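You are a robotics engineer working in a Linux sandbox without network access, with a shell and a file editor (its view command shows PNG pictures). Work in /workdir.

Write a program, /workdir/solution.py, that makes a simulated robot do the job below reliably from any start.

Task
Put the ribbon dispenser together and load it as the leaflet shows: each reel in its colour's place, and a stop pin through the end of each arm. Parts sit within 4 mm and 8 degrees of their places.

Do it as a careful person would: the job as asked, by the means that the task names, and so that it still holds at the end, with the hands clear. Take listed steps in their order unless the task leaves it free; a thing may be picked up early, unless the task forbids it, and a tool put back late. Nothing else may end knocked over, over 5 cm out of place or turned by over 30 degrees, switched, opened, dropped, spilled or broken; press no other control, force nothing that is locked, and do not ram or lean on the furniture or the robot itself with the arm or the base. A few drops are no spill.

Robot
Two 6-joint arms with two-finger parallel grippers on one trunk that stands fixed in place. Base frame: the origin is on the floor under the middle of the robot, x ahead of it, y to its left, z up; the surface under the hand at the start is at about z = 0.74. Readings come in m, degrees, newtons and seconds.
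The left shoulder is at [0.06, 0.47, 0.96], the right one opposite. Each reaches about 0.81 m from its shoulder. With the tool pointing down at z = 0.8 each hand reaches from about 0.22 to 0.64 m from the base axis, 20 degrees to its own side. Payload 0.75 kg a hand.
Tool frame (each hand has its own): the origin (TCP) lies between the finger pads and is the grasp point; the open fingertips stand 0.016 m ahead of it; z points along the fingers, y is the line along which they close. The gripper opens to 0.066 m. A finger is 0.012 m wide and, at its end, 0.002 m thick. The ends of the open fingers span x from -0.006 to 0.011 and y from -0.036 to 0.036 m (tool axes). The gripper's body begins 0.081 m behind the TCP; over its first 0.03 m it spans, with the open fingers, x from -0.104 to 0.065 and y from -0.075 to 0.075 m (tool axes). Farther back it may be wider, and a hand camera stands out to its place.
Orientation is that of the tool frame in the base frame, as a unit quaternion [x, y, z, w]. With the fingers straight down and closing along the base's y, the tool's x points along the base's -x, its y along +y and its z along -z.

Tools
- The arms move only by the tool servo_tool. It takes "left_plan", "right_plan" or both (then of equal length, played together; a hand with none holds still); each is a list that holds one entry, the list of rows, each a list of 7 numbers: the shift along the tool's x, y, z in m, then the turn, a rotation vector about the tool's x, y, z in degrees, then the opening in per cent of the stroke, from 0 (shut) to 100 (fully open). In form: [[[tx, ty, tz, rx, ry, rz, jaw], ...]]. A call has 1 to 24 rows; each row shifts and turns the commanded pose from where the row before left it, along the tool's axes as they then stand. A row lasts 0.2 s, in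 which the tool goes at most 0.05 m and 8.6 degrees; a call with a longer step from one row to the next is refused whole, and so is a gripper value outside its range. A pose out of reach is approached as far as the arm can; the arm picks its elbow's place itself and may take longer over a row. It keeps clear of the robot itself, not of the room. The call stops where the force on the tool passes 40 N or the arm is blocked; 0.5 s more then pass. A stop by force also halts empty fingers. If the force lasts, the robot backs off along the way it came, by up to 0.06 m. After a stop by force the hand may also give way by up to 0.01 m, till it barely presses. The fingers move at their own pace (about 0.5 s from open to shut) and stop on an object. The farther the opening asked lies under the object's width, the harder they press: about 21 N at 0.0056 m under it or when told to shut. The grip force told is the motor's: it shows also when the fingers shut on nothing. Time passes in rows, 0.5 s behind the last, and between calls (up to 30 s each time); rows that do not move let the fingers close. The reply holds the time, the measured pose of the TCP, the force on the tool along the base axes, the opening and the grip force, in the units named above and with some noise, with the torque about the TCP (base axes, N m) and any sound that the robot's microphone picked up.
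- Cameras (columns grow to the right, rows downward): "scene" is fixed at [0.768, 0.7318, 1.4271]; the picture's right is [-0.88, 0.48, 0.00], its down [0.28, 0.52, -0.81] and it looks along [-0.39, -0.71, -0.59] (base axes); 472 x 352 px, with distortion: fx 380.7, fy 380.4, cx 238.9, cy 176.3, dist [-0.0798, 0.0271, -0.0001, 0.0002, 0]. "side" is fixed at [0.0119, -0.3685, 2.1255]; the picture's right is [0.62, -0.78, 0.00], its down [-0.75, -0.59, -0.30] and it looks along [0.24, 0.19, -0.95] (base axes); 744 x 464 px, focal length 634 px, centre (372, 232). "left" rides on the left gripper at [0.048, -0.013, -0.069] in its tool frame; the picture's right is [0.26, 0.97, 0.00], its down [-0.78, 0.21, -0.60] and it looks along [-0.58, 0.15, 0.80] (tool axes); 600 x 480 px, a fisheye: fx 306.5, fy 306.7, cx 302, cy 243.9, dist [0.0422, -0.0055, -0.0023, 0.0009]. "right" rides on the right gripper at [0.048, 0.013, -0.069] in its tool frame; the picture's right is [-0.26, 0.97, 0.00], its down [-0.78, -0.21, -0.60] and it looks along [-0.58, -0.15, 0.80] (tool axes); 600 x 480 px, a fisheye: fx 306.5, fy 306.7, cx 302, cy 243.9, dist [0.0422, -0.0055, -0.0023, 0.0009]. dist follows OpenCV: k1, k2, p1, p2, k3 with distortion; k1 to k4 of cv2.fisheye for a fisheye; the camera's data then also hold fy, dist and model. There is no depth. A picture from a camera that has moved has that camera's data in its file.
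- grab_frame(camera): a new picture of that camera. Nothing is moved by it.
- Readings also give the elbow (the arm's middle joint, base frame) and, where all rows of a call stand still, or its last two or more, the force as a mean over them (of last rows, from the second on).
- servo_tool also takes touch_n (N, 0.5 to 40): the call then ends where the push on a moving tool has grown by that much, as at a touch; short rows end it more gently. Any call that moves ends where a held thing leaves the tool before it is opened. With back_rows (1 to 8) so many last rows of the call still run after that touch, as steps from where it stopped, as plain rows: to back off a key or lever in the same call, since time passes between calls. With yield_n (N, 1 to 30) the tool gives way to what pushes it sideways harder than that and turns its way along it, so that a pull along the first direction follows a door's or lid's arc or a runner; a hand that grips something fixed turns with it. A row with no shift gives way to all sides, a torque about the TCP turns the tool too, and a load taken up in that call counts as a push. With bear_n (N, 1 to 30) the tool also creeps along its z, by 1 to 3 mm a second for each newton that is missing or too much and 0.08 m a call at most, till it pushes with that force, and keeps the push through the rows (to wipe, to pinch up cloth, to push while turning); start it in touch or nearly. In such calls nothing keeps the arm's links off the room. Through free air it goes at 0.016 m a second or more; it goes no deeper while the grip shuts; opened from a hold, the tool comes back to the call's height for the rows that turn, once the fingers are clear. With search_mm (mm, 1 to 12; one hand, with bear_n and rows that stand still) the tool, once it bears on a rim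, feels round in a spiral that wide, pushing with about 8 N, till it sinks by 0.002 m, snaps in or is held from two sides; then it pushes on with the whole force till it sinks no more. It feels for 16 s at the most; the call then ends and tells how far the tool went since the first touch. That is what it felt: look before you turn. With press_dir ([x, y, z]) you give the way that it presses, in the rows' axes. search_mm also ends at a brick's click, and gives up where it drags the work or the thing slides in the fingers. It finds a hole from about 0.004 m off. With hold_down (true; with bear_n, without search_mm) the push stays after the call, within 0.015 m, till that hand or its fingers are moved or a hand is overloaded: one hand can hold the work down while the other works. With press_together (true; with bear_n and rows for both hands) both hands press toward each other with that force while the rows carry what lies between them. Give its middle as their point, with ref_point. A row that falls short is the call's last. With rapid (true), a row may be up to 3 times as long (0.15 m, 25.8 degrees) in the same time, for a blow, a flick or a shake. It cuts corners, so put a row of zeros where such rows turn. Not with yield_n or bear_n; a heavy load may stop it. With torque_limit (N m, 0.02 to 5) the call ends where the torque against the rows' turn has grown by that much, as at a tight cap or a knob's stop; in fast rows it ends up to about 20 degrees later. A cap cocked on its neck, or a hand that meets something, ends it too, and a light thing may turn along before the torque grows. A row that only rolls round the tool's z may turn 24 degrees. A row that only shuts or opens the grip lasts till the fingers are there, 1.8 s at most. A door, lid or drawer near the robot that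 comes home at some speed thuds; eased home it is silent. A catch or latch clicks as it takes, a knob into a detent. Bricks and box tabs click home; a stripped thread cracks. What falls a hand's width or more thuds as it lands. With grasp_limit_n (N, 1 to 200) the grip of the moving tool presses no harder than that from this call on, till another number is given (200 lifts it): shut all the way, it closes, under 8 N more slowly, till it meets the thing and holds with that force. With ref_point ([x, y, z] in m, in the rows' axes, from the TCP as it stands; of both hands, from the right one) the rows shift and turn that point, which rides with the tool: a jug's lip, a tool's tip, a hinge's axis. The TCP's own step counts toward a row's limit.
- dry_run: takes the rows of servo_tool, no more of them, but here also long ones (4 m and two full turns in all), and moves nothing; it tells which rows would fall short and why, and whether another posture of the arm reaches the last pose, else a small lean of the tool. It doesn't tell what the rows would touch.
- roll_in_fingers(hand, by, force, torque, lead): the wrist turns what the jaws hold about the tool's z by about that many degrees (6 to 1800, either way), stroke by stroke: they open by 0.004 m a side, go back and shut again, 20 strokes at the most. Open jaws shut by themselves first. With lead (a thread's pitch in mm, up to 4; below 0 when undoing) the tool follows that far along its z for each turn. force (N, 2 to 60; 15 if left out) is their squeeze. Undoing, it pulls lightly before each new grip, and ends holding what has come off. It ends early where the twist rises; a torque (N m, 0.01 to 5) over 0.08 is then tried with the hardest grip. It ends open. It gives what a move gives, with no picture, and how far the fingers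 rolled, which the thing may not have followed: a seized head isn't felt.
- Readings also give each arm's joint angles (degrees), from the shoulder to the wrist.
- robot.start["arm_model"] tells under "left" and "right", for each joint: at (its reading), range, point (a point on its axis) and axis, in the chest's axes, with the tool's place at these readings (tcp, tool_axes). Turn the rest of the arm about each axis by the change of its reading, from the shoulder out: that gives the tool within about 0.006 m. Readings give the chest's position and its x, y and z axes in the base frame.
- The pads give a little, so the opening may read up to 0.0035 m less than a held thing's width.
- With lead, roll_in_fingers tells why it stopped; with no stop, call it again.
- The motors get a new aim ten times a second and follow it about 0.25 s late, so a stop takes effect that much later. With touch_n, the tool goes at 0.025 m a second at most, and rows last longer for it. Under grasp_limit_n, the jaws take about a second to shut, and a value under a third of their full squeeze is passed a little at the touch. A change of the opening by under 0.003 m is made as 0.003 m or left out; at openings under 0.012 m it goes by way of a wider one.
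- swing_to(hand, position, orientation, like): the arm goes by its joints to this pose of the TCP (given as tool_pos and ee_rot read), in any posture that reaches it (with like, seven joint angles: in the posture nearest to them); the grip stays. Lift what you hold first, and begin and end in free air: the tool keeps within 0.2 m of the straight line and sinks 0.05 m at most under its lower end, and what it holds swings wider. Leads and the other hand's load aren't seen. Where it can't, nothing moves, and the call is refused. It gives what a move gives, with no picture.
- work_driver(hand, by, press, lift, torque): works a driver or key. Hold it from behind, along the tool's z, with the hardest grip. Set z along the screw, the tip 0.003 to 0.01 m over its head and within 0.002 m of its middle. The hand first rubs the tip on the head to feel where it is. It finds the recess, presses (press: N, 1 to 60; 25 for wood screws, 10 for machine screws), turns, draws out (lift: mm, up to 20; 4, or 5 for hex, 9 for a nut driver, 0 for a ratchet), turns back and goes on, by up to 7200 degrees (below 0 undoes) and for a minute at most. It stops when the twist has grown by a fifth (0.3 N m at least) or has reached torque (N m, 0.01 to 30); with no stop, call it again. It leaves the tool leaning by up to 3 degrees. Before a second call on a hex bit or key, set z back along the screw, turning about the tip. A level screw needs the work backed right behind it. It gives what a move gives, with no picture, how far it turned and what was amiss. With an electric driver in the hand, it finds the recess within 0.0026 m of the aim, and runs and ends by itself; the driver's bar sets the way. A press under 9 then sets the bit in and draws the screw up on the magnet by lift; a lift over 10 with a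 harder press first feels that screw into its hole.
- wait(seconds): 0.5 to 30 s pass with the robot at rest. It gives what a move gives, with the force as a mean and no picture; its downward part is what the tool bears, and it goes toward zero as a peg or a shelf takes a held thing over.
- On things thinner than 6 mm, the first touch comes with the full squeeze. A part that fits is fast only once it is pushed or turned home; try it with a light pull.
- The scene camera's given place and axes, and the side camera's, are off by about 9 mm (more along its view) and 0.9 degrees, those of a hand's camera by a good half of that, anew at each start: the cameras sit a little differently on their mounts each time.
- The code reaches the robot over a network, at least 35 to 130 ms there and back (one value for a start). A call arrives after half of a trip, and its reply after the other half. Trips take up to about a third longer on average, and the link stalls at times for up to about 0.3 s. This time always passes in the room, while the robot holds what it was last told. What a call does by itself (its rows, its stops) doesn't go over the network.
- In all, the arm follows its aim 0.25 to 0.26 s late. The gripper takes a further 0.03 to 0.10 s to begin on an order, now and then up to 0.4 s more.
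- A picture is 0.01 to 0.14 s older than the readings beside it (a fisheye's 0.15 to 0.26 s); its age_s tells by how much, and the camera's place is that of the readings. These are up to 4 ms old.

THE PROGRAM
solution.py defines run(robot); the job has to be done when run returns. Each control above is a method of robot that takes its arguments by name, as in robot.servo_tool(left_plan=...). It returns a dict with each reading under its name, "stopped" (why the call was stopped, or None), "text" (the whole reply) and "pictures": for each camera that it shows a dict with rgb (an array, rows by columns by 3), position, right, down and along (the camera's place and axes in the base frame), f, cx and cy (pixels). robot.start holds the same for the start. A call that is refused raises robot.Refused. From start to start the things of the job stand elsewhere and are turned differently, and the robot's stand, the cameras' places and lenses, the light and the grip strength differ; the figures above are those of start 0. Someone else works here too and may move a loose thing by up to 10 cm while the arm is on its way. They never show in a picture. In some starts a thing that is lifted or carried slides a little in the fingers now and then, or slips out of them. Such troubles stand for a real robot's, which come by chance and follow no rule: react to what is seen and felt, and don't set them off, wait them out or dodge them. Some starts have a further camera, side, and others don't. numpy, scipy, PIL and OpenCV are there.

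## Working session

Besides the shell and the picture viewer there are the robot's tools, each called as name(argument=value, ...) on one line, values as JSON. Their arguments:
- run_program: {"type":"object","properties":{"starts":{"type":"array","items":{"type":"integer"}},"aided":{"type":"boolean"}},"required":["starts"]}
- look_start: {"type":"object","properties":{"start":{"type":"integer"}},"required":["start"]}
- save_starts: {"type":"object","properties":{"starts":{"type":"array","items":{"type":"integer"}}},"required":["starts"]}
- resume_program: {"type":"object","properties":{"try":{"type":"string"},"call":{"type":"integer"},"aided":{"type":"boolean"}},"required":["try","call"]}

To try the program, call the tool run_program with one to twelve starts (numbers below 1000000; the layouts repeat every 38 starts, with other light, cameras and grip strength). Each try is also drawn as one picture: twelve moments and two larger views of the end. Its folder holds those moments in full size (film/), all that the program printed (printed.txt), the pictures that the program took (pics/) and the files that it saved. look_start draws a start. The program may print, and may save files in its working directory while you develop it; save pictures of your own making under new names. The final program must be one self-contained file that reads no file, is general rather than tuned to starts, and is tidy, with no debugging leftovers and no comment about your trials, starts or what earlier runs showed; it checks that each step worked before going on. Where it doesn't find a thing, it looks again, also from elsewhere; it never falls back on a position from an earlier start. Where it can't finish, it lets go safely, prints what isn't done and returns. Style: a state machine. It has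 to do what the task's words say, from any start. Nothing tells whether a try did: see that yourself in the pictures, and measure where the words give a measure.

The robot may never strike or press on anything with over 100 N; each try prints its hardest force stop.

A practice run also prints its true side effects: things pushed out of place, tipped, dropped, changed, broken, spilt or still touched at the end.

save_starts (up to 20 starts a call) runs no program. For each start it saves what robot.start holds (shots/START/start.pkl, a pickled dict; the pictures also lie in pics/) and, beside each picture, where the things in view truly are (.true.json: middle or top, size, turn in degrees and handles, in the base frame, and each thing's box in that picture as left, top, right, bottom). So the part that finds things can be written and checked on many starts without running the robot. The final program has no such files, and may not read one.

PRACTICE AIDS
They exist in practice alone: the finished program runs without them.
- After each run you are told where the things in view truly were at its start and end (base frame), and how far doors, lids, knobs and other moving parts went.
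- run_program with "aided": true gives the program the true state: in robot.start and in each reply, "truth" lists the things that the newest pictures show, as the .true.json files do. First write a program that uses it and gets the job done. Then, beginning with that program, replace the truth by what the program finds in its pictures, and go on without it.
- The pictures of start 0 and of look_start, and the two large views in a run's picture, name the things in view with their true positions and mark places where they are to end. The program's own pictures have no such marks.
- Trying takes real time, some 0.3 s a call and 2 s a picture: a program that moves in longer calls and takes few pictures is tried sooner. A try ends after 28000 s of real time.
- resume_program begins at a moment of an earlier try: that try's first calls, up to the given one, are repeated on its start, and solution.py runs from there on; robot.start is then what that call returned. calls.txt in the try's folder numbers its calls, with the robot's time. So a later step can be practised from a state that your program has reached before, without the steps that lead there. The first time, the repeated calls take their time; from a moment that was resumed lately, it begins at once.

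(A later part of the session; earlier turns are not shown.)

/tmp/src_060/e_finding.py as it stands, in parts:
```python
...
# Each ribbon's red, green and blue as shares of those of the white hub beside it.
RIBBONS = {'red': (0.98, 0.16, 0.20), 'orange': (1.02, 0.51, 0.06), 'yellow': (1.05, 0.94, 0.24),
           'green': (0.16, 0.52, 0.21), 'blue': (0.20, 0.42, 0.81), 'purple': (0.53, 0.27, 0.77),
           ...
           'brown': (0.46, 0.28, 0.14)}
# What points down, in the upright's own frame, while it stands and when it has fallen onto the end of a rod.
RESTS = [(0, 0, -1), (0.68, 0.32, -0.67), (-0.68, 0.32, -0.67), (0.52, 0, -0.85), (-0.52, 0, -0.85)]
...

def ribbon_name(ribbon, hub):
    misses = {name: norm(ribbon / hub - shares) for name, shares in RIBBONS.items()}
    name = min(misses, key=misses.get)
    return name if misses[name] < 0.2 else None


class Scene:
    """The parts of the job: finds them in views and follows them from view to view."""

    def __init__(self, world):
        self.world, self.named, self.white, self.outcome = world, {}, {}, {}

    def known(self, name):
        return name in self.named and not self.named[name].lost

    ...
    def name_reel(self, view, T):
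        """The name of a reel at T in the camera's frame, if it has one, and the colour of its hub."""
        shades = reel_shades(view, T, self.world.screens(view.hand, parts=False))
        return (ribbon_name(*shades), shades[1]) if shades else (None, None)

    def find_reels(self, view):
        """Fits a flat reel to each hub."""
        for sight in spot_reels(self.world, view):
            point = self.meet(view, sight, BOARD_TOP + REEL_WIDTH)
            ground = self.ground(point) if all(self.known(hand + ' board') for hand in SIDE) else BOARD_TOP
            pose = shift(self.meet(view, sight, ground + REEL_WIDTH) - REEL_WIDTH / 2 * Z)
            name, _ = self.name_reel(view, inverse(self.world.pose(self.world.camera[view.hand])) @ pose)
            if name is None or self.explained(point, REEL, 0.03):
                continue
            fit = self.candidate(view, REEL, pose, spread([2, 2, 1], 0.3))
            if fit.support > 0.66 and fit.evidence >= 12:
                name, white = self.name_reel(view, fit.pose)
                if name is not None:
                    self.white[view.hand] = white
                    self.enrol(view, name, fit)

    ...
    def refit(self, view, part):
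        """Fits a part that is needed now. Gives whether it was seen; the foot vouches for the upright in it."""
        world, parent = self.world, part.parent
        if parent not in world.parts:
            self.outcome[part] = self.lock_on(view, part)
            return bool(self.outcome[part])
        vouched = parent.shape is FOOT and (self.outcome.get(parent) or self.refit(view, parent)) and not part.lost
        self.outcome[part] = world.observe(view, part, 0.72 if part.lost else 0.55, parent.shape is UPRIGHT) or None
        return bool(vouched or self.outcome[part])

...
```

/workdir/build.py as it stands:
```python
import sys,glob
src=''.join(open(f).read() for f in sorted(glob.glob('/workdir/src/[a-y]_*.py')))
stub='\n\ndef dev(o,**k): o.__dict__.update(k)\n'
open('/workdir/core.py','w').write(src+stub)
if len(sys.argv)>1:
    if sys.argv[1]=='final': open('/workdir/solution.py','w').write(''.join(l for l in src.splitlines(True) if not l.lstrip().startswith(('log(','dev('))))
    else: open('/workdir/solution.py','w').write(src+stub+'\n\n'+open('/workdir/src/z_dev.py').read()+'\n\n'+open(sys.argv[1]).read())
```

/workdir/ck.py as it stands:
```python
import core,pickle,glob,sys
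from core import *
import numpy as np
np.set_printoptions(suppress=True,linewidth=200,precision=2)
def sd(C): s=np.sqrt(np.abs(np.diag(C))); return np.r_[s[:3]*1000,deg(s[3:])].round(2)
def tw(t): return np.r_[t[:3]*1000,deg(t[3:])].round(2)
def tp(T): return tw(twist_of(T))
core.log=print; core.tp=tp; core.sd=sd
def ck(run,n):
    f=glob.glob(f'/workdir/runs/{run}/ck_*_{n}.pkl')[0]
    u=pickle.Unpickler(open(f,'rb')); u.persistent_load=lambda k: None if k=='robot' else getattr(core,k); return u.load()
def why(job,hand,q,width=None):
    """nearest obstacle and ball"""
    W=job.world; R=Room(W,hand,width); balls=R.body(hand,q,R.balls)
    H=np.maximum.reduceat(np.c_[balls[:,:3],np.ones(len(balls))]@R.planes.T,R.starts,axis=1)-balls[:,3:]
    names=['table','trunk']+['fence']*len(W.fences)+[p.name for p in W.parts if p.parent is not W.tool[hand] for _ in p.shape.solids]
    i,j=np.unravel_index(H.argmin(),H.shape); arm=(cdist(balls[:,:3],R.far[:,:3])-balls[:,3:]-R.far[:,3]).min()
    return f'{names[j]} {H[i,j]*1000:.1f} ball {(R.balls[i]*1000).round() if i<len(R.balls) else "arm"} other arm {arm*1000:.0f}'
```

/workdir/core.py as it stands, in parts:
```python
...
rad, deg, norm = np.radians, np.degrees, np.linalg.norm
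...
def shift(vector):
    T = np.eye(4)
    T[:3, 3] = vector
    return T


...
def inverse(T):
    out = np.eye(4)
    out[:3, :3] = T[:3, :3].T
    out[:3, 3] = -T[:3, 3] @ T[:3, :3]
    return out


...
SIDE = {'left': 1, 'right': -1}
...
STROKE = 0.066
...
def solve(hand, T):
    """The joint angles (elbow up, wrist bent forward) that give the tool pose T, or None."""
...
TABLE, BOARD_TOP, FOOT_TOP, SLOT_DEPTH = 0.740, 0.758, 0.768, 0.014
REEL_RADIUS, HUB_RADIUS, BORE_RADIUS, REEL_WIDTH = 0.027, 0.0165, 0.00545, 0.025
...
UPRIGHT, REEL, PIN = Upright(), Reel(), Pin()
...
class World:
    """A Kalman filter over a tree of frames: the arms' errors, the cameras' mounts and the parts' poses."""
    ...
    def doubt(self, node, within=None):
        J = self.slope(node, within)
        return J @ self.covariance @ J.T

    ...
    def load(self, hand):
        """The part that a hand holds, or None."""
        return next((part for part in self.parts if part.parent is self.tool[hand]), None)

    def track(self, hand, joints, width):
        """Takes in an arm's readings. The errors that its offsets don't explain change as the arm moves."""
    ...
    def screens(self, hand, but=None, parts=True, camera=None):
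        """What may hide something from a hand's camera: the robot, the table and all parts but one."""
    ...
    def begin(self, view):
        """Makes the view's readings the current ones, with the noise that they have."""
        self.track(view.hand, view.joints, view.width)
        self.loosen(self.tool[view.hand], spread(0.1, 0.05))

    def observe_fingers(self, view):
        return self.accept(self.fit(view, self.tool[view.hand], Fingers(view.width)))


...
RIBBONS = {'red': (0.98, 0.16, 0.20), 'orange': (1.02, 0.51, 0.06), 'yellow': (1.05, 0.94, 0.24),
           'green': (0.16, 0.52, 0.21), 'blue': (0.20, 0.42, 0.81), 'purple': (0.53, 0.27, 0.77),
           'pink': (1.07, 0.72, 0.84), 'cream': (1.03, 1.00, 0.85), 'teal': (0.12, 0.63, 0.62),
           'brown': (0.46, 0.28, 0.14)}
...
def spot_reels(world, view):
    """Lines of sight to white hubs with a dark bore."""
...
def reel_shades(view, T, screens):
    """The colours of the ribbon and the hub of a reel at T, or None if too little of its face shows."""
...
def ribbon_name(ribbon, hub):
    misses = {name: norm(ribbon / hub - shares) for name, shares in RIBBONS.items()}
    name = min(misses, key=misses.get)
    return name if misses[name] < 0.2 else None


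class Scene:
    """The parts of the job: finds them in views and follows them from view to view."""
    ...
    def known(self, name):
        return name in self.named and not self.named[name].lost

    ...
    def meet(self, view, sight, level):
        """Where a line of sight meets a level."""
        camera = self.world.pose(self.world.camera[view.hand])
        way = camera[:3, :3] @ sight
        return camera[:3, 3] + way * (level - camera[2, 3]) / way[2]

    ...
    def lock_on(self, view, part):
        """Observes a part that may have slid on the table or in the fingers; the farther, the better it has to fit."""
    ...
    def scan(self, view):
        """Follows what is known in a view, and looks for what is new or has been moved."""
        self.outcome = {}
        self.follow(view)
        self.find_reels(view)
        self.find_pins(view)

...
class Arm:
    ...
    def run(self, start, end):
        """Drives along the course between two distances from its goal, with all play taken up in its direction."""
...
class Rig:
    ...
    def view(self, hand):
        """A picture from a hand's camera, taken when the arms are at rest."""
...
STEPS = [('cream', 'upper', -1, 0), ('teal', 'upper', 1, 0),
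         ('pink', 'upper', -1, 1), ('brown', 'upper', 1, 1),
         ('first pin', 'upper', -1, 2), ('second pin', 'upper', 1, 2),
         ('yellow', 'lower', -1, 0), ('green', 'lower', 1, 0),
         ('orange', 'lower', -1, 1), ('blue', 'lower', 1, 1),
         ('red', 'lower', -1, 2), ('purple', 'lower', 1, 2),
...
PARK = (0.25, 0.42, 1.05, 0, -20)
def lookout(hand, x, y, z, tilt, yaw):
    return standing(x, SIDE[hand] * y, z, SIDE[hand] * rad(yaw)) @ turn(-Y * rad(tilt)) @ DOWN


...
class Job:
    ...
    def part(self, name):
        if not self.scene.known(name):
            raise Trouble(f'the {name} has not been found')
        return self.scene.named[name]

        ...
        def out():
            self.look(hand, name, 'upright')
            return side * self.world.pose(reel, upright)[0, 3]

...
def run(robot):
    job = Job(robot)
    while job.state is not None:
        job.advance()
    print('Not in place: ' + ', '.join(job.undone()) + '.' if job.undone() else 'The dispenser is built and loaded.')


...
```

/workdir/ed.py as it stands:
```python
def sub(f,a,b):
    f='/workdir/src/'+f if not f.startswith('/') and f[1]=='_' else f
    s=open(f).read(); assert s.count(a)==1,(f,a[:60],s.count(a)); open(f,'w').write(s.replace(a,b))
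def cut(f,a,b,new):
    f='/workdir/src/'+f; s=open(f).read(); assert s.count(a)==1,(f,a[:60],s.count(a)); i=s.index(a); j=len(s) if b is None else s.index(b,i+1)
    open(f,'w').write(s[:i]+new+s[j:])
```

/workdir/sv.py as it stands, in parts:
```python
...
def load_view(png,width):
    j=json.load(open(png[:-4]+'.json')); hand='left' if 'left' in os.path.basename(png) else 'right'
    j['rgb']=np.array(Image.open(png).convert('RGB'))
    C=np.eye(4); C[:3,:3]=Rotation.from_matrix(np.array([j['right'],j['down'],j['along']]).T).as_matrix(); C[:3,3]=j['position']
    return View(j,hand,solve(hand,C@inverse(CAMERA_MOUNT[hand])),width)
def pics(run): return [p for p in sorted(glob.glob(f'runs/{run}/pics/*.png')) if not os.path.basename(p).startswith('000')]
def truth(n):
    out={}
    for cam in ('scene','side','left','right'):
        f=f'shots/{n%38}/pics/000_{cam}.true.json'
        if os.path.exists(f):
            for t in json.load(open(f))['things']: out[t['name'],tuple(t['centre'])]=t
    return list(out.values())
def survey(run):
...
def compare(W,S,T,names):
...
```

```bash
cd /workdir && cat sv.py | head -40; sed -n 1,200p src/d_world.py; nproc
```

```text
"""offline replay of the surveys: python3 sv.py [run ...]"""
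import sys,json,glob,os,re,time
from ck import *
from PIL import Image
core.log=lambda *a:None
def load_view(png,width):
    j=json.load(open(png[:-4]+'.json')); hand='left' if 'left' in os.path.basename(png) else 'right'
    j['rgb']=np.array(Image.open(png).convert('RGB'))
    C=np.eye(4); C[:3,:3]=Rotation.from_matrix(np.array([j['right'],j['down'],j['along']]).T).as_matrix(); C[:3,3]=j['position']
    return View(j,hand,solve(hand,C@inverse(CAMERA_MOUNT[hand])),width)
def pics(run): return [p for p in sorted(glob.glob(f'runs/{run}/pics/*.png')) if not os.path.basename(p).startswith('000')]
def truth(n):
    out={}
    for cam in ('scene','side','left','right'):
        f=f'shots/{n%38}/pics/000_{cam}.true.json'
        if os.path.exists(f):
            for t in json.load(open(f))['things']: out[t['name'],tuple(t['centre'])]=t
    return list(out.values())
def survey(run):
    W=World(); S=Scene(W); P=pics(run)[:8]; V=[]
    for h in SIDE: W.track(h,solve(h,lookout(h,*PARK)),STROKE)
    for k,hand in enumerate(SIDE):
        views=[]
        for p,w in zip(P[4*k:4*k+4],(0.066,0.066,0.066,0.03)):
            v=load_view(p,w); W.begin(v); views.append(v); W.observe_fingers(v); S.scan(v)
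        W.track(hand,solve(hand,lookout(hand,*PARK)),STROKE); V+=views
    S.review(V)
    return W,S,V
def compare(W,S,T,names):
    out=[]; rows=[]
    for name in names:
        if not S.known(name): out.append('NO '+name); continue
        part=S.named[name]; P=W.pose(part); key={REEL:'ribbon',PIN:'stop pin',FOOT:'foot',BOARD:'board',UPRIGHT:'upright'}[part.shape]
        c=[x for x in T if key in x['name'] and norm(np.array(x['centre'][:2])-P[:2,3])<(0.15 if key=='board' else 9)]
        if not c: continue
        t0=min(c,key=lambda x:norm(np.array(x['centre'][:2])-P[:2,3])); e=(P[:2,3]-t0['centre'][:2])*1000
        dy=(deg(yaw_of(P))-t0['yaw']+45)%90-45 if not part.shape.round else 0
        if part.shape is UPRIGHT: dy=(deg(yaw_of(P))-t0['yaw']+180)%360-180
        rows.append((name,part,P,t0,e,dy))
    for name,part,P,t0,e,dy in rows:


# ---------------------------------------------------------------- the estimate of robot and parts

FIT_ERROR = spread(0.12, 0.12)
WANDER = spread(0.5, 0.12)


def standing_doubt(shape, mm, degrees):
    """The covariance of a part that stands flat at a known level."""
    return spread([mm, mm, 0.5], [0.15, 0.15, 0.1 if shape.round else degrees])


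def sliding(T, shape, mm, degrees):
    """The covariance of a slide over a level top, for a part at the pose T; a round one shows no spin."""
    into = adjoint(inverse(shift(-T[:3, 3]) @ T))
    into[5] *= not shape.round
    return into @ spread([mm, mm, 0], [0, 0, degrees]) @ into.T


class Node:
    """A frame whose pose in its parent's frame is part of the filter's state."""

    def __init__(self, name, parent, pose, columns, shape=None):
        self.name, self.parent, self.pose, self.columns, self.shape = name, parent, pose, columns, shape
        self.lost = False


class Chain:
    """An arm's joints as a frame: their readings are known, their offsets are part of the filter's state."""

    def __init__(self, hand, parent, columns):
        self.hand, self.parent, self.columns = hand, parent, columns
        self.joints, self.offsets, self.width = np.zeros(6), np.zeros(6), STROKE

    @property
    def pose(self):
        return forward(self.hand, self.joints + self.offsets)


class World:
    """A Kalman filter over a tree of frames: the arms' errors, the cameras' mounts and the parts' poses."""

    def __init__(self):
        self.covariance, self.nodes, self.parts, self.fences = np.zeros((0, 0)), [], [], []
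        self.random = np.random.default_rng(0)
        self.chain, self.tool, self.camera = {}, {}, {}
        for hand, s in SIDE.items():
            base = self.add(hand + ' base', None, np.eye(4), spread(1.5 * (1 + 0.3 * s), 0.05))
            self.chain[hand] = Chain(hand, base, self.grow(np.diag(rad([0.8, 1, 1.2, 2, 2.5, 2.5]) ** 2)))
            self.tool[hand] = self.add(hand + ' tool', self.chain[hand], np.eye(4), WANDER)
            self.camera[hand] = self.add(hand + ' camera', self.tool[hand], CAMERA_MOUNT[hand],
                                         spread([3.5, 3.5, 6], 0.45))

    def grow(self, covariance):
        n = len(self.covariance)
        self.covariance = np.pad(self.covariance, (0, 6))
        self.covariance[n:, n:] = covariance
        return slice(n, n + 6)

    def add(self, name, parent, pose, covariance, shape=None):
        node = Node(name, parent, pose, self.grow(covariance), shape)
        self.nodes.append(node)
        if shape is not None:
            self.parts.append(node)
        return node

    def discard(self, part):
        self.parts.remove(part)
        self.nodes.remove(part)
        self.covariance = np.delete(np.delete(self.covariance, part.columns, 0), part.columns, 1)
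        for node in self.nodes:
            if node.columns.start > part.columns.start:
                node.columns = slice(node.columns.start - 6, node.columns.start)

    def pose(self, node, within=None):
        T = np.eye(4)
        while node is not None:
            T, node = node.pose @ T, node.parent
        return T if within is None else inverse(self.pose(within)) @ T

    def slope(self, node, within=None):
        """How a frame's pose, in the base frame or within another frame, depends on the filter's state."""
        J, T, link = np.zeros((6, len(self.covariance))), np.eye(4), node
        while link is not None:
            own = jacobian(link.hand, link.joints + link.offsets) if isinstance(link, Chain) else np.eye(6)
            J[:, link.columns] = adjoint(inverse(T)) @ own
            T, link = link.pose @ T, link.parent
        return J if within is None else J - adjoint(inverse(T) @ self.pose(within)) @ self.slope(within)

    def doubt(self, node, within=None):
        J = self.slope(node, within)
        return J @ self.covariance @ J.T

    def correct(self, J, prior, twist, posterior):
        """Takes in that a pose with the slope J and the covariance prior was found at twist, with posterior."""
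        gain = self.covariance @ J.T @ np.linalg.inv(prior)
        self.covariance = self.covariance - gain @ (prior - posterior) @ gain.T
        self.covariance = (self.covariance + self.covariance.T) / 2
        change = gain @ twist
        for node in self.nodes:
            node.pose = node.pose @ nudge(change[node.columns])
        for chain in self.chain.values():
            chain.offsets = chain.offsets + change[chain.columns]

    def loosen(self, node, covariance):
        self.covariance[node.columns, node.columns] += covariance

    def put(self, node, parent, pose, covariance):
        """Forgets what was known of a frame's pose and starts from a new guess."""
        node.parent, node.pose, node.lost = parent, pose, False
        self.covariance[node.columns] = self.covariance[:, node.columns] = 0
        self.loosen(node, covariance)

    def reframe(self, node, T):
        """Gives a frame another of the poses in which its part looks the same."""
        F = np.eye(len(self.covariance))
        F[node.columns, node.columns] = adjoint(inverse(T))
        node.pose, self.covariance = node.pose @ T, F @ self.covariance @ F.T

    def load(self, hand):
        """The part that a hand holds, or None."""
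        return next((part for part in self.parts if part.parent is self.tool[hand]), None)

    def track(self, hand, joints, width):
        """Takes in an arm's readings. The errors that its offsets don't explain change as the arm moves."""
        chain, tool = self.chain[hand], self.tool[hand]
        kept = np.exp(-norm(joints - chain.joints) / 1.0)
        chain.joints, chain.width = joints, width
        tool.pose = nudge(kept * twist_of(tool.pose))
        self.covariance[tool.columns] *= kept
        self.covariance[:, tool.columns] *= kept
        self.loosen(tool, (1 - kept ** 2) * WANDER)

    def tool_at(self, hand, joints):
        """Where the tool truly is when the joints read these angles."""
        chain = self.chain[hand]
        return chain.parent.pose @ forward(hand, joints + chain.offsets) @ self.tool[hand].pose

    def joints_for(self, hand, T, margin=rad(2)):
        """What the joints read when the tool truly is at T, or None if that is out of reach."""
        chain = self.chain[hand]
        joints = solve(hand, inverse(chain.parent.pose) @ T @ inverse(self.tool[hand].pose))
        if joints is None or leeway(joints - chain.offsets) < margin:
            return None
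        return joints - chain.offsets

    def screens(self, hand, but=None, parts=True, camera=None):
        """What may hide something from a hand's camera: the robot, the table and all parts but one."""
        back = inverse(self.pose(self.camera[hand]) if camera is None else camera)
        solids = [(back, np.array([[0, 0, 1, -TABLE]]), 0.002)]
        for part in self.parts if parts else ():
            if part is not but and not part.lost:
                solids += [(back @ self.pose(part), planes, 0.0008) for planes in part.shape.solids]
        shrink = 0.0005 if but is not None and but.parent is self.tool[hand] else -0.0015
        own = inverse(self.camera[hand].pose)
        solids += [(own, planes, shrink) for planes in Fingers(self.chain[hand].width).solids]
        far = self.chain[OTHER[hand]]
        tool = back @ self.pose(self.tool[far.hand])
        solids += [(tool, planes, -0.0015) for planes in Fingers(far.width).solids]
        balls = np.vstack([carry(tool, hand_balls(far.width)), carry(back, arm_balls(far.hand, far.joints))])
        return Screens(solids, balls[balls[:, 3] > 0] * [1, 1, 1, 1.25])

    def fit(self, view, part, shape=None, doubt=None, guess=None):
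        """Fits a part to a view, searching within a doubt or starting from a guess in the camera's frame."""
        camera = self.camera[view.hand]
        T, J = self.pose(part, camera), self.slope(part, camera)
        start = None if guess is None else twist_of(inverse(T) @ part.shape.nearest(guess, T))
        fit = Fit(view, shape or part.shape, T, J @ self.covariance @ J.T + FIT_ERROR, self.screens(view.hand, part),
                  self.random, doubt, start)
        fit.slope = J
        return fit

    def accept(self, fit, least=0.55, expected=False):
        """Takes a fit in if it is good. Gives True, False, or None if too little of the part shows to tell.

        Of a part that is expected, a few edges will do if they are just where they should be."""
        if fit.evidence < (2 if expected and fit.support > 0.8 and fit.surprise < 10 else 6):
            return None
        if fit.support < least or fit.surprise > 30:
            return False
        self.correct(fit.slope, fit.prior, fit.twist, fit.covariance)
        return True

    def observe(self, view, part, least=0.55, expected=False):
        place = self.pose(part, self.camera[view.hand])[:3, 3]
        if angle_between(place, Z) > 1.1 + np.arctan2(part.shape.radius, norm(place)):
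            return None
        return self.accept(self.fit(view, part), least, expected)

    def begin(self, view):
        """Makes the view's readings the current ones, with the noise that they have."""
        self.track(view.hand, view.joints, view.width)
        self.loosen(self.tool[view.hand], spread(0.1, 0.05))

    def observe_fingers(self, view):
        return self.accept(self.fit(view, self.tool[view.hand], Fingers(view.width)))
2
```

```bash
cd /workdir && cat > t42.py <<'E'
"""collect ribbon/hub colours from all surveys, labelled by the truth"""
from sv import *
import multiprocessing as mp, pickle
ORDER='yellow orange red green blue purple cream pink teal brown'.split()
def reels(n):
    for cam in ('scene','side','left','right'):
        f=f'shots/{n%38}/pics/000_{cam}.true.json'
        if os.path.exists(f):
            r=[t['centre'] for t in json.load(open(f))['things'] if 'ribbon' in t['name']]
            if len(r)==10: return np.array(r)
def one(run):
    n=int(run.split('start')[1]); R=reels(n); P=pics(run)[:8]
    if R is None or len(P)<8 or ['left' in os.path.basename(p) for p in P]!=[True]*4+[False]*4 or int(os.path.basename(P[7])[:3])>45: return []
    W=World(); S=Scene(W); out=[]
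    for h in SIDE: W.track(h,solve(h,lookout(h,*PARK)),STROKE)
    for k,hand in enumerate(SIDE):
        for i,(p,w) in enumerate(zip(P[4*k:4*k+4],(0.066,0.066,0.066,0.03))):
            v=load_view(p,w); W.begin(v); W.observe_fingers(v)
            for sight in spot_reels(W,v):
                pose=shift(S.meet(v,sight,BOARD_TOP+REEL_WIDTH)-REEL_WIDTH/2*Z)
                d=norm(R[:,:2]-pose[:2,3],axis=1)
                sh=reel_shades(v,inverse(W.pose(W.camera[hand]))@pose,W.screens(hand,parts=False))
                if sh is None: continue
                if d.min()<0.032: out.append((run,4*k+i,ORDER[d.argmin()],sh[0],sh[1],d.min()))
            S.scan(v)
        W.track(hand,solve(hand,lookout(hand,*PARK)),STROKE)
    return out
if __name__=='__main__':
    cv2.setNumThreads(1)
    runs={}
    for d in sorted(os.listdir('runs')):
        if 'start' in d and int(d[:3])>=20 and len(pics(d))>8 and int(os.path.basename(pics(d)[0])[:3])<12: runs[d.split('start')[1]]=d
    print(len(runs))
    with mp.Pool(2) as p: res=sum(p.map(one,list(runs.values())),[])
    pickle.dump(res,open('/tmp/cols.pkl','wb')); print(len(res),len({r[0] for r in res}))
E
tail -8 sv.py; export OMP_NUM_THREADS=1 OPENBLAS_NUM_THREADS=1; time python3 t42.py
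```

```text
        seen={}
        for d in sorted(glob.glob('runs/*')):
            r=d[5:]
            if int(r[:3])>=33 and os.path.exists(d+'/log.txt') and open(d+'/log.txt').read(2000).count('STATE survey') and len(pics(r))>=8: seen[r.split('start')[1]]=r
        runs=list(seen.values())
    from multiprocessing import Pool
    with Pool(os.cpu_count()) as p:
        for l in p.map(judge,runs): print(l)
97
3028 97
real	4m5.644s
user	7m37.327s
sys	0m11.932s
```

```bash
cd /workdir && cat > t43.py <<'E'
from ck import *
import pickle
D=pickle.load(open('/tmp/cols.pkl','rb'))
print('hub max percentiles',np.percentile([d[4].max() for d in D],[0,1,5,25,50,75,90,95,99,100]))
print('hub min percentiles',np.percentile([d[4].min() for d in D],[0,1,5,25,50,75,90,95,99,100]))
for n in RIBBONS:
    S=np.array([d[3]/d[4] for d in D if d[2]==n]); names=Counter(ribbon_name(d[3],d[4]) for d in D if d[2]==n)
    U=np.array([d[3]/d[4] for d in D if d[2]==n and d[4].max()<250])
    print(n,len(S),'med',np.median(U,0),'min',S.min(0),'max',S.max(0),dict(names))
for d in D:
    nm=ribbon_name(d[3],d[4])
    if nm!=d[2]: print(d[0],d[1],d[2],nm,d[3].round(),d[4].round(),d[3]/d[4],round(d[5]*1000))
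E
python3 t43.py | head -70
```

```text
hub max percentiles [126.   154.27 177.5  206.   225.   245.5  256.   256.   256.   256.  ]
hub min percentiles [120.5 147.  166.  195.  214.5 235.  253.  255.5 256.  256. ]
red 289 med [0.97 0.15 0.19] min [0.86 0.12 0.16] max [1.01 0.27 0.28] {'red': 289}
orange 272 med [1.02 0.51 0.06] min [0.96 0.47 0.02] max [1.08 0.6  0.24] {'orange': 271, None: 1}
yellow 274 med [1.07 0.92 0.15] min [0.99 0.89 0.05] max [1.14 1.   0.47] {'yellow': 268, None: 6}
green 264 med [0.17 0.5  0.21] min [0.14 0.46 0.17] max [0.24 0.58 0.26] {'green': 264}
blue 290 med [0.19 0.41 0.79] min [0.17 0.37 0.73] max [0.31 0.54 0.96] {'blue': 288, None: 2}
purple 293 med [0.52 0.27 0.76] min [0.48 0.23 0.7 ] max [0.7  0.35 0.95] {'purple': 290, None: 3}
pink 374 med [1.08 0.72 0.84] min [0.99 0.68 0.81] max [1.16 0.88 0.99] {'pink': 369, 'cream': 5}
cream 283 med [1.03 1.   0.82] min [1.   0.95 0.79] max [1.12 1.06 1.  ] {'cream': 283}
teal 316 med [0.13 0.62 0.61] min [0.09 0.57 0.56] max [0.23 0.74 0.74] {'teal': 316}
brown 373 med [0.45 0.28 0.14] min [0.41 0.23 0.1 ] max [0.62 0.36 0.22] {'brown': 373}
040_start7 4 purple None [162.  90. 244.] [256. 256. 256.] [0.63 0.35 0.95] 5
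042_start22 4 purple None [178.  90. 234.] [255. 255. 255.] [0.7  0.35 0.92] 25
042_start22 7 pink cream [256. 220. 245.] [255. 255. 255.] [1.   0.86 0.96] 1
046_start35 0 yellow None [196. 154.   8.] [176. 168. 165.] [1.12 0.91 0.05] 6
049_start248 3 blue None [ 80. 139. 237.] [255. 256. 256.] [0.31 0.54 0.93] 6
058_start381 4 purple None [177.  86. 227.] [256. 256. 256.] [0.69 0.34 0.89] 10
058_start383 7 pink cream [255. 220. 246.] [256. 256. 256.] [1.   0.86 0.96] 8
061_start408 3 yellow None [256. 251. 112.] [256. 256. 255.] [1.   0.98 0.44] 3
062_start1005 3 yellow None [256. 254. 117.] [256. 256. 254.] [1.   0.99 0.46] 14
062_start1025 7 blue None [ 72. 137. 245.] [255. 255. 255.] [0.28 0.54 0.96] 7
062_start1025 7 pink cream [255. 224. 252.] [255. 255. 256.] [1.   0.88 0.99] 9
062_start1026 1 pink cream [255. 226. 254.] [256. 256. 256.] [1.   0.88 0.99] 4
062_start1026 1 yellow None [256. 255. 117.] [256. 256. 256.] [1.   1.   0.46] 4
062_start1026 3 yellow None [255. 252. 120.] [256. 256. 255.] [1.   0.98 0.47] 2
062_start1026 5 orange None [242. 146.  61.] [245. 249. 252.] [0.99 0.59 0.24] 10
062_start1041 1 yellow None [256. 256. 120.] [256. 256. 256.] [1.   1.   0.47] 6
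062_start1041 2 pink cream [254. 218. 250.] [256. 256. 256.] [0.99 0.85 0.98] 6
```

```bash
cd /workdir && cat > t43.py <<'E'
from ck import *
import pickle
D=pickle.load(open('/tmp/cols.pkl','rb'))
RB={n:np.median([d[3]/d[4] for d in D if d[2]==n and d[4].max()<250],0).round(2) for n in RIBBONS}
print({k:tuple(v.tolist()) for k,v in RB.items()})
def misses(ribbon,hub,top):
    gains=np.linspace(1,top if hub.max()>250 else 1,9)[:,None]
    return {n:norm((ribbon-np.minimum(gains*hub*s,256))/hub,axis=1).min() for n,s in RB.items()}
for top in (1.25,1.35,1.5):
    rows=[]
    for d in D:
        m=misses(d[3],d[4],top); own=m.pop(d[2]); o=min(m,key=m.get); rows.append((own,m[o],o,d))
    own=np.array([r[0] for r in rows]); oth=np.array([r[1] for r in rows])
    print(top,'own',np.percentile(own,[50,90,99,99.9,100]).round(3),'ratio max',(own/oth).max().round(2), 'wrong',(own>oth).sum())
    for r in sorted(rows,key=lambda r:-r[0]/r[1])[:9]: print('   ',round(r[0],3),round(r[1],3),r[2],r[3][:3],r[3][3],r[3][4])
E
python3 t43.py | head -70
```

```text
{'red': (0.97, 0.15, 0.19), 'orange': (1.02, 0.51, 0.06), 'yellow': (1.07, 0.92, 0.15), 'green': (0.17, 0.5, 0.21), 'blue': (0.19, 0.41, 0.79), 'purple': (0.52, 0.27, 0.76), 'pink': (1.08, 0.72, 0.84), 'cream': (1.03, 1.0, 0.82), 'teal': (0.13, 0.62, 0.61), 'brown': (0.45, 0.28, 0.14)}
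1.25 own [0.02 0.06 0.19 0.28 0.28] ratio max 0.8 wrong 0
    0.282 0.352 cream ('062_start1026', 3, 'yellow') [255.  251.5 119.5] [256. 256. 255.]
    0.279 0.353 cream ('062_start1041', 1, 'yellow') [256.  256.  119.5] [256. 256. 256.]
    0.273 0.36 cream ('062_start1005', 3, 'yellow') [256.  253.5 117. ] [256. 256. 254.]
    0.27 0.363 cream ('062_start1026', 1, 'yellow') [256. 255. 117.] [256. 256. 256.]
    0.285 0.399 cream ('058_start383', 3, 'yellow') [240.  222.5 103. ] [240.5 233.  242.5]
    0.28 0.398 cream ('062_start1005', 1, 'yellow') [248.  239.  105.5] [248.  249.5 248. ]
    0.145 0.209 cream ('062_start1005', 0, 'pink') [232.  190.5 213. ] [233. 234. 234.]
    0.252 0.381 cream ('061_start408', 3, 'yellow') [256. 251. 112.] [256. 256. 255.]
    0.26 0.417 cream ('034_start10', 3, 'yellow') [249. 234.  99.] [247.5 244.  244. ]
1.35 own [0.02 0.06 0.19 0.26 0.28] ratio max 0.76 wrong 0
    0.267 0.352 cream ('062_start1026', 3, 'yellow') [255.  251.5 119.5] [256. 256. 255.]
    0.264 0.353 cream ('062_start1041', 1, 'yellow') [256.  256.  119.5] [256. 256. 256.]
    0.258 0.36 cream ('062_start1005', 3, 'yellow') [256.  253.5 117. ] [256. 256. 254.]
    0.285 0.399 cream ('058_start383', 3, 'yellow') [240.  222.5 103. ] [240.5 233.  242.5]
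    0.28 0.398 cream ('062_start1005', 1, 'yellow') [248.  239.  105.5] [248.  249.5 248. ]
    0.255 0.363 cream ('062_start1026', 1, 'yellow') [256. 255. 117.] [256. 256. 256.]
    0.145 0.209 cream ('062_start1005', 0, 'pink') [232.  190.5 213. ] [233. 234. 234.]
    0.26 0.417 cream ('034_start10', 3, 'yellow') [249. 234.  99.] [247.5 244.  244. ]
    0.238 0.381 cream ('061_start408', 3, 'yellow') [256. 251. 112.] [256. 256. 255.]
1.5 own [0.02 0.06 0.17 0.26 0.28] ratio max 1.0 wrong 0
    0.004 0.004 pink ('062_start1026', 1, 'cream') [256. 256. 255.] [256. 256. 256.]
    0.285 0.399 cream ('058_start383', 3, 'yellow') [240.  222.5 103. ] [240.5 233.  242.5]
    0.28 0.398 cream ('062_start1005', 1, 'yellow') [248.  239.  105.5] [248.  249.5 248. ]
    0.244 0.352 cream ('062_start1026', 3, 'yellow') [255.  251.5 119.5] [256. 256. 255.]
    0.145 0.209 cream ('062_start1005', 0, 'pink') [232.  190.5 213. ] [233. 234. 234.]
    0.011 0.016 pink ('040_start7', 3, 'cream') [256.  255.5 252. ] [255. 256. 256.]
    0.242 0.353 cream ('062_start1041', 1, 'yellow') [256.  256.  119.5] [256. 256. 256.]
    0.236 0.36 cream ('062_start1005', 3, 'yellow') [256.  253.5 117. ] [256. 256. 254.]
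    0.232 0.363 cream ('062_start1026', 1, 'yellow') [256. 255. 117.] [256. 256. 256.]
```

```bash
cd /workdir && cat > t44.py <<'E'
"""colours of free reels at the look before the grasp"""
from sv import *
import multiprocessing as mp, pickle
def one(run):
    out=[]; P={int(os.path.basename(p)[:3]):p for p in pics(run)}
    for l in open(f'runs/{run}/log.txt'):
        m=re.match(r'STATE take_reel (\d+) at call (\d+)',l)
        if not m: continue
        try: job=ck(run,int(m[2]))
        except Exception as e: continue
        name=STEPS[int(m[1])][0]; k=min([k for k in P if k>int(m[2])],default=None)
        if k is None: continue
        v=load_view(P[k],0.066); W=job.world; W.begin(v); part=job.scene.named[name]
        if part.parent is None and job.scene.lock_on(v,part):
            sh=reel_shades(v,W.pose(part,W.camera[v.hand]),W.screens(v.hand,parts=False))
            out.append((run,k,name,*(sh or (None,None)),0))
    return out
if __name__=='__main__':
    cv2.setNumThreads(1)
    runs=[d for d in sorted(os.listdir('runs')) if int(d[:3]) in (49,56,58,61) and os.path.exists(f'runs/{d}/log.txt')]
    with mp.Pool(2) as p: res=sum(p.map(one,runs),[])
    pickle.dump(res,open('/tmp/cols2.pkl','wb')); print(len(runs),len(res),sum(r[3] is None for r in res))
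E
export OMP_NUM_THREADS=1 OPENBLAS_NUM_THREADS=1; time python3 t44.py
cat > t43.py <<'E'
from ck import *
import pickle
D=pickle.load(open('/tmp/cols.pkl','rb')); D2=[d for d in pickle.load(open('/tmp/cols2.pkl','rb')) if d[3] is not None]
RB={n:np.median([d[3]/d[4] for d in D if d[2]==n and d[4].max()<225],0).round(2) for n in RIBBONS}
print({k:tuple(v.tolist()) for k,v in RB.items()})
def mk(least,top,cond):
    def misses(ribbon,hub):
        p=np.linspace(np.interp(hub.max(),[180,240],[0.9,least]) if cond else least,1.1,15)[:,None,None]
        g=np.linspace(1,top if hub.max()>250 else 1,5)[:,None]
        return {n:norm(np.minimum(g*s**p,256/hub)-ribbon/hub,axis=-1).min() for n,s in RB.items()}
    return misses
for DD in (D,D2):
  for cfg in ((0.4,1,0),(0.4,1,1),(0.5,1.15,0),(0.4,1.15,1)):
    rows=[]; f=mk(*cfg)
    for d in DD:
        m=f(d[3],d[4]); own=m.pop(d[2]); o=min(m,key=m.get); rows.append((own,m[o],o,d))
    own=np.array([r[0] for r in rows]); oth=np.array([r[1] for r in rows])
    print(cfg,'own',np.percentile(own,[50,90,99,99.9,100]).round(3),'ratio',np.percentile(own/oth,[99,99.9,100]).round(2), 'wrong',(own>oth).sum())
    for r in sorted(rows,key=lambda r:-r[0]/r[1])[:3]: print('   ',round(r[0],3),round(r[1],3),r[2],r[3][:3],r[3][3],r[3][4])
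E
python3 t43.py | head -70
```

```text
48 96 11
{'red': (0.97, 0.15, 0.19), 'orange': (1.02, 0.51, 0.05), 'yellow': (1.08, 0.92, 0.11), 'green': (0.17, 0.5, 0.21), 'blue': (0.19, 0.41, 0.79), 'purple': (0.52, 0.26, 0.76), 'pink': (1.09, 0.71, 0.84), 'cream': (1.04, 0.99, 0.82), 'teal': (0.13, 0.62, 0.61), 'brown': (0.45, 0.27, 0.14)}
(0.4, 1, 0) own [0.01 0.04 0.07 0.11 0.13] ratio [0.3  0.45 0.51] wrong 0
    0.073 0.143 pink ('062_start1026', 1, 'cream') [256. 256. 255.] [256. 256. 256.]
    0.109 0.22 pink ('049_start243', 0, 'cream') [212.5 205.  170. ] [190.5 193.  198.5]
    0.063 0.133 cream ('062_start1026', 1, 'pink') [255.  226.  254.5] [256. 256. 256.]
(0.4, 1, 1) own [0.01 0.04 0.07 0.11 0.13] ratio [0.29 0.43 0.51] wrong 0
    0.073 0.143 pink ('062_start1026', 1, 'cream') [256. 256. 255.] [256. 256. 256.]
    0.063 0.133 cream ('062_start1026', 1, 'pink') [255.  226.  254.5] [256. 256. 256.]
    0.061 0.136 pink ('040_start7', 3, 'cream') [256.  255.5 252. ] [255. 256. 256.]
(0.5, 1.15, 0) own [0.01 0.03 0.07 0.11 0.11] ratio [0.26 0.34 0.45] wrong 0
    0.109 0.239 pink ('049_start243', 0, 'cream') [212.5 205.  170. ] [190.5 193.  198.5]
    0.113 0.279 red ('062_start1026', 5, 'orange') [241.5 146.5  61. ] [245. 249. 252.]
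    0.058 0.164 pink ('061_start404', 0, 'cream') [207.5 201.5 176. ] [208.5 211.  218. ]
(0.4, 1.15, 1) own [0.01 0.03 0.06 0.11 0.11] ratio [0.26 0.4  0.49] wrong 0
    0.028 0.056 orange ('049_start258', 3, 'yellow') [255.5 235.5  87.5] [256.  252.  254.5]
    0.031 0.064 orange ('049_start258', 0, 'yellow') [256. 228.  76.] [254.  246.5 251. ]
    0.028 0.061 orange ('058_start384', 0, 'yellow') [256. 234.  85.] [256. 249. 242.]
(0.4, 1, 0) own [0.04 0.1  0.48 0.48 0.48] ratio [2.94 3.44 3.5 ] wrong 5
    0.48 0.137 cream ('061_start413', 144, 'teal') [109.5 106.5  83. ] [124.5 108.   88.5]
    0.485 0.171 pink ('049_start247', 137, 'teal') [140.5 130.  110. ] [159.  145.5 109. ]
    0.272 0.178 green ('056_start309', 139, 'teal') [ 95.  116.  115.5] [160.  172.5 176.5]
(0.4, 1, 1) own [0.04 0.1  0.85 0.85 0.85] ratio [3.58 4.45 4.55] wrong 4
    0.848 0.186 cream ('061_start413', 144, 'teal') [109.5 106.5  83. ] [124.5 108.   88.5]
    0.848 0.25 cream ('049_start247', 137, 'teal') [140.5 130.  110. ] [159.  145.5 109. ]
    0.435 0.398 purple ('056_start309', 139, 'teal') [ 95.  116.  115.5] [160.  172.5 176.5]
(0.5, 1.15, 0) own [0.04 0.1  0.58 0.58 0.58] ratio [3.18 3.92 4.  ] wrong 4
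    0.577 0.144 cream ('061_start413', 144, 'teal') [109.5 106.5  83. ] [124.5 108.   88.5]
    0.58 0.192 pink ('049_start247', 137, 'teal') [140.5 130.  110. ] [159.  145.5 109. ]
    0.325 0.295 purple ('058_start392', 140, 'teal') [146.  167.5 157.5] [221.  232.5 233.5]
(0.4, 1.15, 1) own [0.04 0.1  0.85 0.85 0.85] ratio [3.58 4.45 4.55] wrong 4
    0.848 0.186 cream ('061_start413', 144, 'teal') [109.5 106.5  83. ] [124.5 108.   88.5]
    0.848 0.25 cream ('049_start247', 137, 'teal') [140.5 130.  110. ] [159.  145.5 109. ]
    0.435 0.398 purple ('056_start309', 139, 'teal') [ 95.  116.  115.5] [160.  172.5 176.5]
real	0m23.075s
user	0m39.946s
sys	0m1.454s
```

```bash
cd /workdir && ls runs/061_start413/ck_* | wc -l; grep -n "STATE take_reel" runs/061_start413/log.txt | head -3; ls runs/061_start413/pics/*.png | wc -l;  ls runs/061_start413/pics/*.png | sed 's/.*\///' | sed -n 36,50p | tr '\n' ' '; grep -n "view 14[0-9]" runs/061_start413/log.txt | cut -c1-150; ls runs/061_start413/pics/*.png | tail -3
```

```text
55
90:STATE take_reel 0 at call 102, t=187.8, cpu=39
125:STATE take_reel 1 at call 139, t=246.9, cpu=43
161:STATE take_reel 2 at call 176, t=302.8, cpu=46
241
163_left.png 171_right.png 180_right.png 185_right.png 190_right.png 193_right.png 196_right.png 199_right.png 204_right.png 212_left.png 218_left.png 224_left.png 228_left.png 231_left.png 234_left.png 130:  view 144 r teal:0.97/24/12 purple:0.75/16/0 orange:0.84/31/1 brown:0.79/32/0 green:0.81/28/1
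runs/061_start413/pics/933_left.png
runs/061_start413/pics/939_right.png
runs/061_start413/pics/942_right.png
```

```bash
cd /workdir && python3 - <<'E'
s=open('t44.py').read()
s=s.replace("P={int(os.path.basename(p)[:3]):p for p in pics(run)}","P=dict(zip(sorted(int(os.path.basename(f)[1:5]) for f in glob.glob(f'runs/{run}/o*.jpg')),sorted(pics(run),key=lambda p:int(os.path.basename(p).split('_')[0]))))")
open('t44.py','w').write(s)
E
ls runs/061_start413/o*.jpg | wc -l; export OMP_NUM_THREADS=1 OPENBLAS_NUM_THREADS=1; time python3 t44.py; python3 t43.py | tail -16
```

```text
237
48 442 0
(0.4, 1, 0) own [0.02 0.06 0.1  0.18 0.19] ratio [0.48 0.57 0.59] wrong 0
    0.193 0.329 cream ('049_start247', 189, 'pink') [201.5 119.  136.5] [159.5 155.5 150. ]
    0.107 0.196 pink ('056_start326', 97, 'cream') [204.5 189.  154. ] [210.  204.  204.5]
    0.105 0.193 pink ('056_start319', 311, 'cream') [201.5 188.  157. ] [205. 204. 209.]
(0.4, 1, 1) own [0.02 0.06 0.1  0.18 0.19] ratio [0.48 0.56 0.59] wrong 0
    0.193 0.329 cream ('049_start247', 189, 'pink') [201.5 119.  136.5] [159.5 155.5 150. ]
    0.105 0.202 pink ('056_start319', 311, 'cream') [201.5 188.  157. ] [205. 204. 209.]
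    0.16 0.307 cream ('061_start407', 180, 'pink') [230.  133.  152.5] [188.  174.5 165.5]
(0.5, 1.15, 0) own [0.02 0.06 0.1  0.18 0.19] ratio [0.53 0.57 0.59] wrong 0
    0.193 0.329 cream ('049_start247', 189, 'pink') [201.5 119.  136.5] [159.5 155.5 150. ]
    0.105 0.193 pink ('056_start319', 311, 'cream') [201.5 188.  157. ] [205. 204. 209.]
    0.107 0.197 pink ('056_start326', 97, 'cream') [204.5 189.  154. ] [210.  204.  204.5]
(0.4, 1.15, 1) own [0.02 0.06 0.1  0.18 0.19] ratio [0.53 1.17 1.32] wrong 1
    0.054 0.041 orange ('058_start383', 343, 'yellow') [250.  219.5  85.5] [250.  241.  252.5]
    0.049 0.05 orange ('061_start401', 360, 'yellow') [253.  220.5  74.5] [251.  242.5 241. ]
    0.193 0.329 cream ('049_start247', 189, 'pink') [201.5 119.  136.5] [159.5 155.5 150. ]
real	0m27.545s
user	0m49.116s
sys	0m1.149s
```

```bash
cd /workdir && for r in runs/061* runs/058* runs/056*; do awk -v R=$(basename $r) '/^STATE/{if(st=="fit_pin" && n>=5){print R, step, n; printf "%s\n", buf}; st=$2; step=$3; n=0; buf=""} /^tried/{n++; buf=buf " " $0}' $r/log.txt | sed 's/tried//g; s/  */ /g'; done
```

```text
061_start401 12 5
 [-0.18 -0.47 -0.41] [ 0.37 -0.51 0.02] [-0.66 -0.39 -1.23] [-0.45 -0.51 -0.48] [-0.51 -0.49 -2.53]
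061_start403 12 5
 [ 0.04 -0.41 -0.53] [-0.88 -0.48 0.42] [ 0.12 -0.48 -0.56] [ 0.19 -0.3 -0.98] [ 0.03 -0.03 -3.21]
061_start404 13 9
 [-0.44 -0.28 -0.24] [ 0.73 -1.08 -0.98] [ 0.61 -0.48 -0.76] [ 0.4 -0.35 -0.8 ] [-1. -0.97 -0.18] [ 1.22 -0.64 -1.65] [-0.59 1.2 -0.2 ] [ 0.17 -1.45 -0.44] [ 0.74 -0.24 -2.78]
061_start405 12 5
 [ 0.75 -0.67 -0.15] [-0.56 -0.47 -1.56] [-0.76 -0.51 -1.61] [ 0.8 0.1 -0.34] [-0.76 -0.1 -4.27]
061_start412 13 9
 [ 0.62 -1.2 -0.82] [ 0.41 -0.86 -0.66] [ 0.59 -0.81 -0.88] [ 0.69 0.01 -1.38] [ 0.36 -0.63 -0.61] [ 0.71 -0.58 -1.34] [ 0.66 -0.26 -0.88] [ 0.4 -1.27 -0.68] [ 0.73 -0.45 -2.12]
061_start413 12 9
 [ 0.24 -1.32 -0.22] [ 0.24 -0.22 0.26] [-0.51 -1.01 -0.25] [-0.64 0.25 -0.39] [-1.27 -1.39 -0.24] [-0.09 -0.92 0.04] [-0.66 0.31 -0.17] [-0.83 -1.29 -0.52] [-0.16 0.04 -4.39]
058_start380 4 7
 [ 0.02 1.47 -0.03] [ 0.08 0.33 -1.12] [-0.3 2.02 -0.19] [-0.96 2.89 -0.23] [-0.43 0.23 -1.2 ] [-0.33 1.46 -0.28] [-0.47 0.36 -3.98]
058_start384 12 6
 [-0.46 -2.69 -0.02] [ 0.17 -0.14 -0.91] [ 0.01 -0.16 -0.91] [-0.02 -0.46 -1.03] [-0.16 -0.2 -0.77] [-0.45 0.36 -4.47]
058_start384 13 6
 [ 0.64 -0.5 -1.26] [ 0.25 -0.26 -1.55] [-0.03 -0.24 -0.52] [ 0.18 -0.28 -1.09] [ 0.05 -0.75 -1.5 ] [ 0.05 -0.6 -3.16]
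056_start306 12 5
 [-0.59 -0.67 -0.76] [ 0.39 -1.15 -0.35] [-0.07 -0.17 -1.4 ] [ 0.61 -0.19 0.1 ] [-0.6 -0.07 -2.92]
056_start312 13 5
 [ 0.73 0.48 -0.16] [ 0.76 0.12 -0.59] [ 0.57 0.13 -0.71] [ 0.61 -0.05 -0.89] [ 0.17 -0.08 -1.84]
```

```bash
cd /workdir && cat > e_tmp.py <<'E'
from ed import *
cut('e_finding.py',"RIBBONS = {","# What points down","""RIBBONS = {'red': (0.97, 0.15, 0.19), 'orange': (1.02, 0.51, 0.06), 'yellow': (1.07, 0.92, 0.14),
           'green': (0.17, 0.50, 0.21), 'blue': (0.19, 0.41, 0.79), 'purple': (0.52, 0.27, 0.76),
           'pink': (1.09, 0.71, 0.84), 'cream': (1.03, 0.99, 0.82), 'teal': (0.13, 0.62, 0.61),
           'brown': (0.45, 0.28, 0.14)}
""")
cut('e_finding.py',"def ribbon_name(","class Scene",'''def ribbon_name(ribbon, hub):
    """The name of a ribbon's colour, which glare may have bleached, or None if it is in doubt."""
    bleach = np.linspace(0.4, 1.1, 15)[:, None]
    misses = {name: norm(np.minimum(shares ** bleach, 256 / hub) - ribbon / hub, axis=1).min()
              for name, shares in RIBBONS.items()}
    name, rival = sorted(misses, key=misses.get)[:2]
    return name if misses[name] < min(0.16, 0.65 * misses[rival]) else None


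''')
sub('e_finding.py','''    def find_reels(self, view):''','''    def mistaken(self, view, part):
        """Whether a reel that lies flat shows another colour than the one that it is known by."""
        if part.shape is not REEL or part.parent is not None or abs(part.pose[2, 2]) < 0.9:
            return False
        name, _ = self.name_reel(view, self.world.pose(part, self.world.camera[view.hand]))
        return name not in (None, part.name)

    def find_reels(self, view):''')
sub('e_finding.py',"self.outcome[part] = self.lock_on(view, part)\n","self.outcome[part] = self.lock_on(view, part) and not self.mistaken(view, part)\n")
E
python3 e_tmp.py && python3 build.py exp.py && python3 -c "import solution" && cat > t43.py <<'E'
from ck import *
import pickle
for f in ('/tmp/cols.pkl','/tmp/cols2.pkl'):
    D=pickle.load(open(f,'rb'))
    print(len(D),Counter((d[2],ribbon_name(d[3],d[4])) for d in D if ribbon_name(d[3],d[4])!=d[2]))
E
python3 t43.py; sed -n 40,75p sv.py
```

```text
3028 Counter()
442 Counter({('pink', None): 1})
    for name,part,P,t0,e,dy in rows:
        same=[r[4] for r in rows if r[1].shape is REEL and (part.shape is FOOT or r[2][1,3]*P[1,3]>0)]
        e=e-np.median(same,0) if same else e
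        if norm(e)>(6 if part.shape in(BOARD,UPRIGHT) else 4) or abs(dy)>2.2: out.append(f'{name} {e.round(0)} {dy:.1f}')
        if part.shape is REEL and (t0['tilt'] or abs(P[2,2])<0.9995): out.append(f"{name} tilt {deg(np.arccos(abs(P[2,2]))):.0f}/{t0['tilt']} z{P[2,3]*1000:.0f}")
    return '; '.join(out)
def judge(run):
    t=time.process_time(); W,S,V=survey(run); T=truth(int(run.split('start')[1]))
    return f"{run[:3]}_{run.split('start')[1]:3} {time.process_time()-t:.0f}s | "+compare(W,S,T,['left board','right board','foot','upright']+[s[0] for s in STEPS])
if __name__=='__main__':
    runs=sys.argv[1:]
    if not runs:
        seen={}
        for d in sorted(glob.glob('runs/*')):
            r=d[5:]
            if int(r[:3])>=33 and os.path.exists(d+'/log.txt') and open(d+'/log.txt').read(2000).count('STATE survey') and len(pics(r))>=8: seen[r.split('start')[1]]=r
        runs=list(seen.values())
    from multiprocessing import Pool
    with Pool(os.cpu_count()) as p:
        for l in p.map(judge,runs): print(l)
```

```bash
cd /workdir && cat > t45.py <<'E'
from sv import *
from t42 import reels,ORDER
def judge2(run):
    n=int(run.split('start')[1]); W,S,V=survey(run); R=reels(n)
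    bad=[c for c in ORDER if S.known(c) and ORDER[norm(R[:,:2]-W.pose(S.named[c])[:2,3],axis=1).argmin()]!=c]
    return f"{run[:3]}_{n} {'WRONG '+str(bad) if bad else ''}|"+compare(W,S,truth(n),['left board','right board','foot','upright']+[s[0] for s in STEPS])
if __name__=='__main__':
    cv2.setNumThreads(1)
    runs=sys.argv[1:] or sorted({d[0] for d in pickle.load(open('/tmp/cols.pkl','rb'))},reverse=True)
    from multiprocessing import Pool
    with Pool(2) as p:
        for l in p.imap(judge2,runs):
            if not l.endswith(' |'): print(l,flush=True)
    print('done',len(runs))
E
export OMP_NUM_THREADS=1 OPENBLAS_NUM_THREADS=1; time python3 t45.py
```

```text
062_1026 |second pin [ 4. -2.] 0.0; third pin [ 6. -2.] 0.0
061_413 |NO fourth pin
061_408 |NO fourth pin
061_407 |first pin [ 3. 51.] 0.0
061_405 |first pin [-12.   0.] 0.0; second pin [  2. -49.] 0.0
061_403 |NO fourth pin
058_393 |first pin [-1.  4.] 0.0; third pin [-1.  4.] 0.0; fourth pin [1. 4.] 0.0
058_392 |first pin [ 4. -2.] 0.0
058_391 |NO red
058_387 |NO fourth pin
058_380 |NO fourth pin
056_333 |first pin [ 5. -1.] 0.0
056_326 |pink [-4.  4.] 0.0
056_323 |NO foot
055_25 |third pin [  2. -48.] 0.0
055_11 |NO red; NO fourth pin
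054_0 |NO fourth pin
049_258 |first pin [5. 2.] 0.0
049_250 |NO fourth pin
049_239 |NO red
049_230 |NO fourth pin
046_33 |NO fourth pin
042_28 |fourth pin [ 2. -4.] 0.0
042_27 |first pin [ 1. 51.] 0.0
042_24 |fourth pin [5. 0.] 0.0
038_13 |second pin [-2.  3.] 0.0; third pin [0. 5.] 0.0; fourth pin [-1.  4.] 0.0
035_3 |NO fourth pin
done 97
real	9m0.932s
user	17m28.997s
sys	0m8.108s
```

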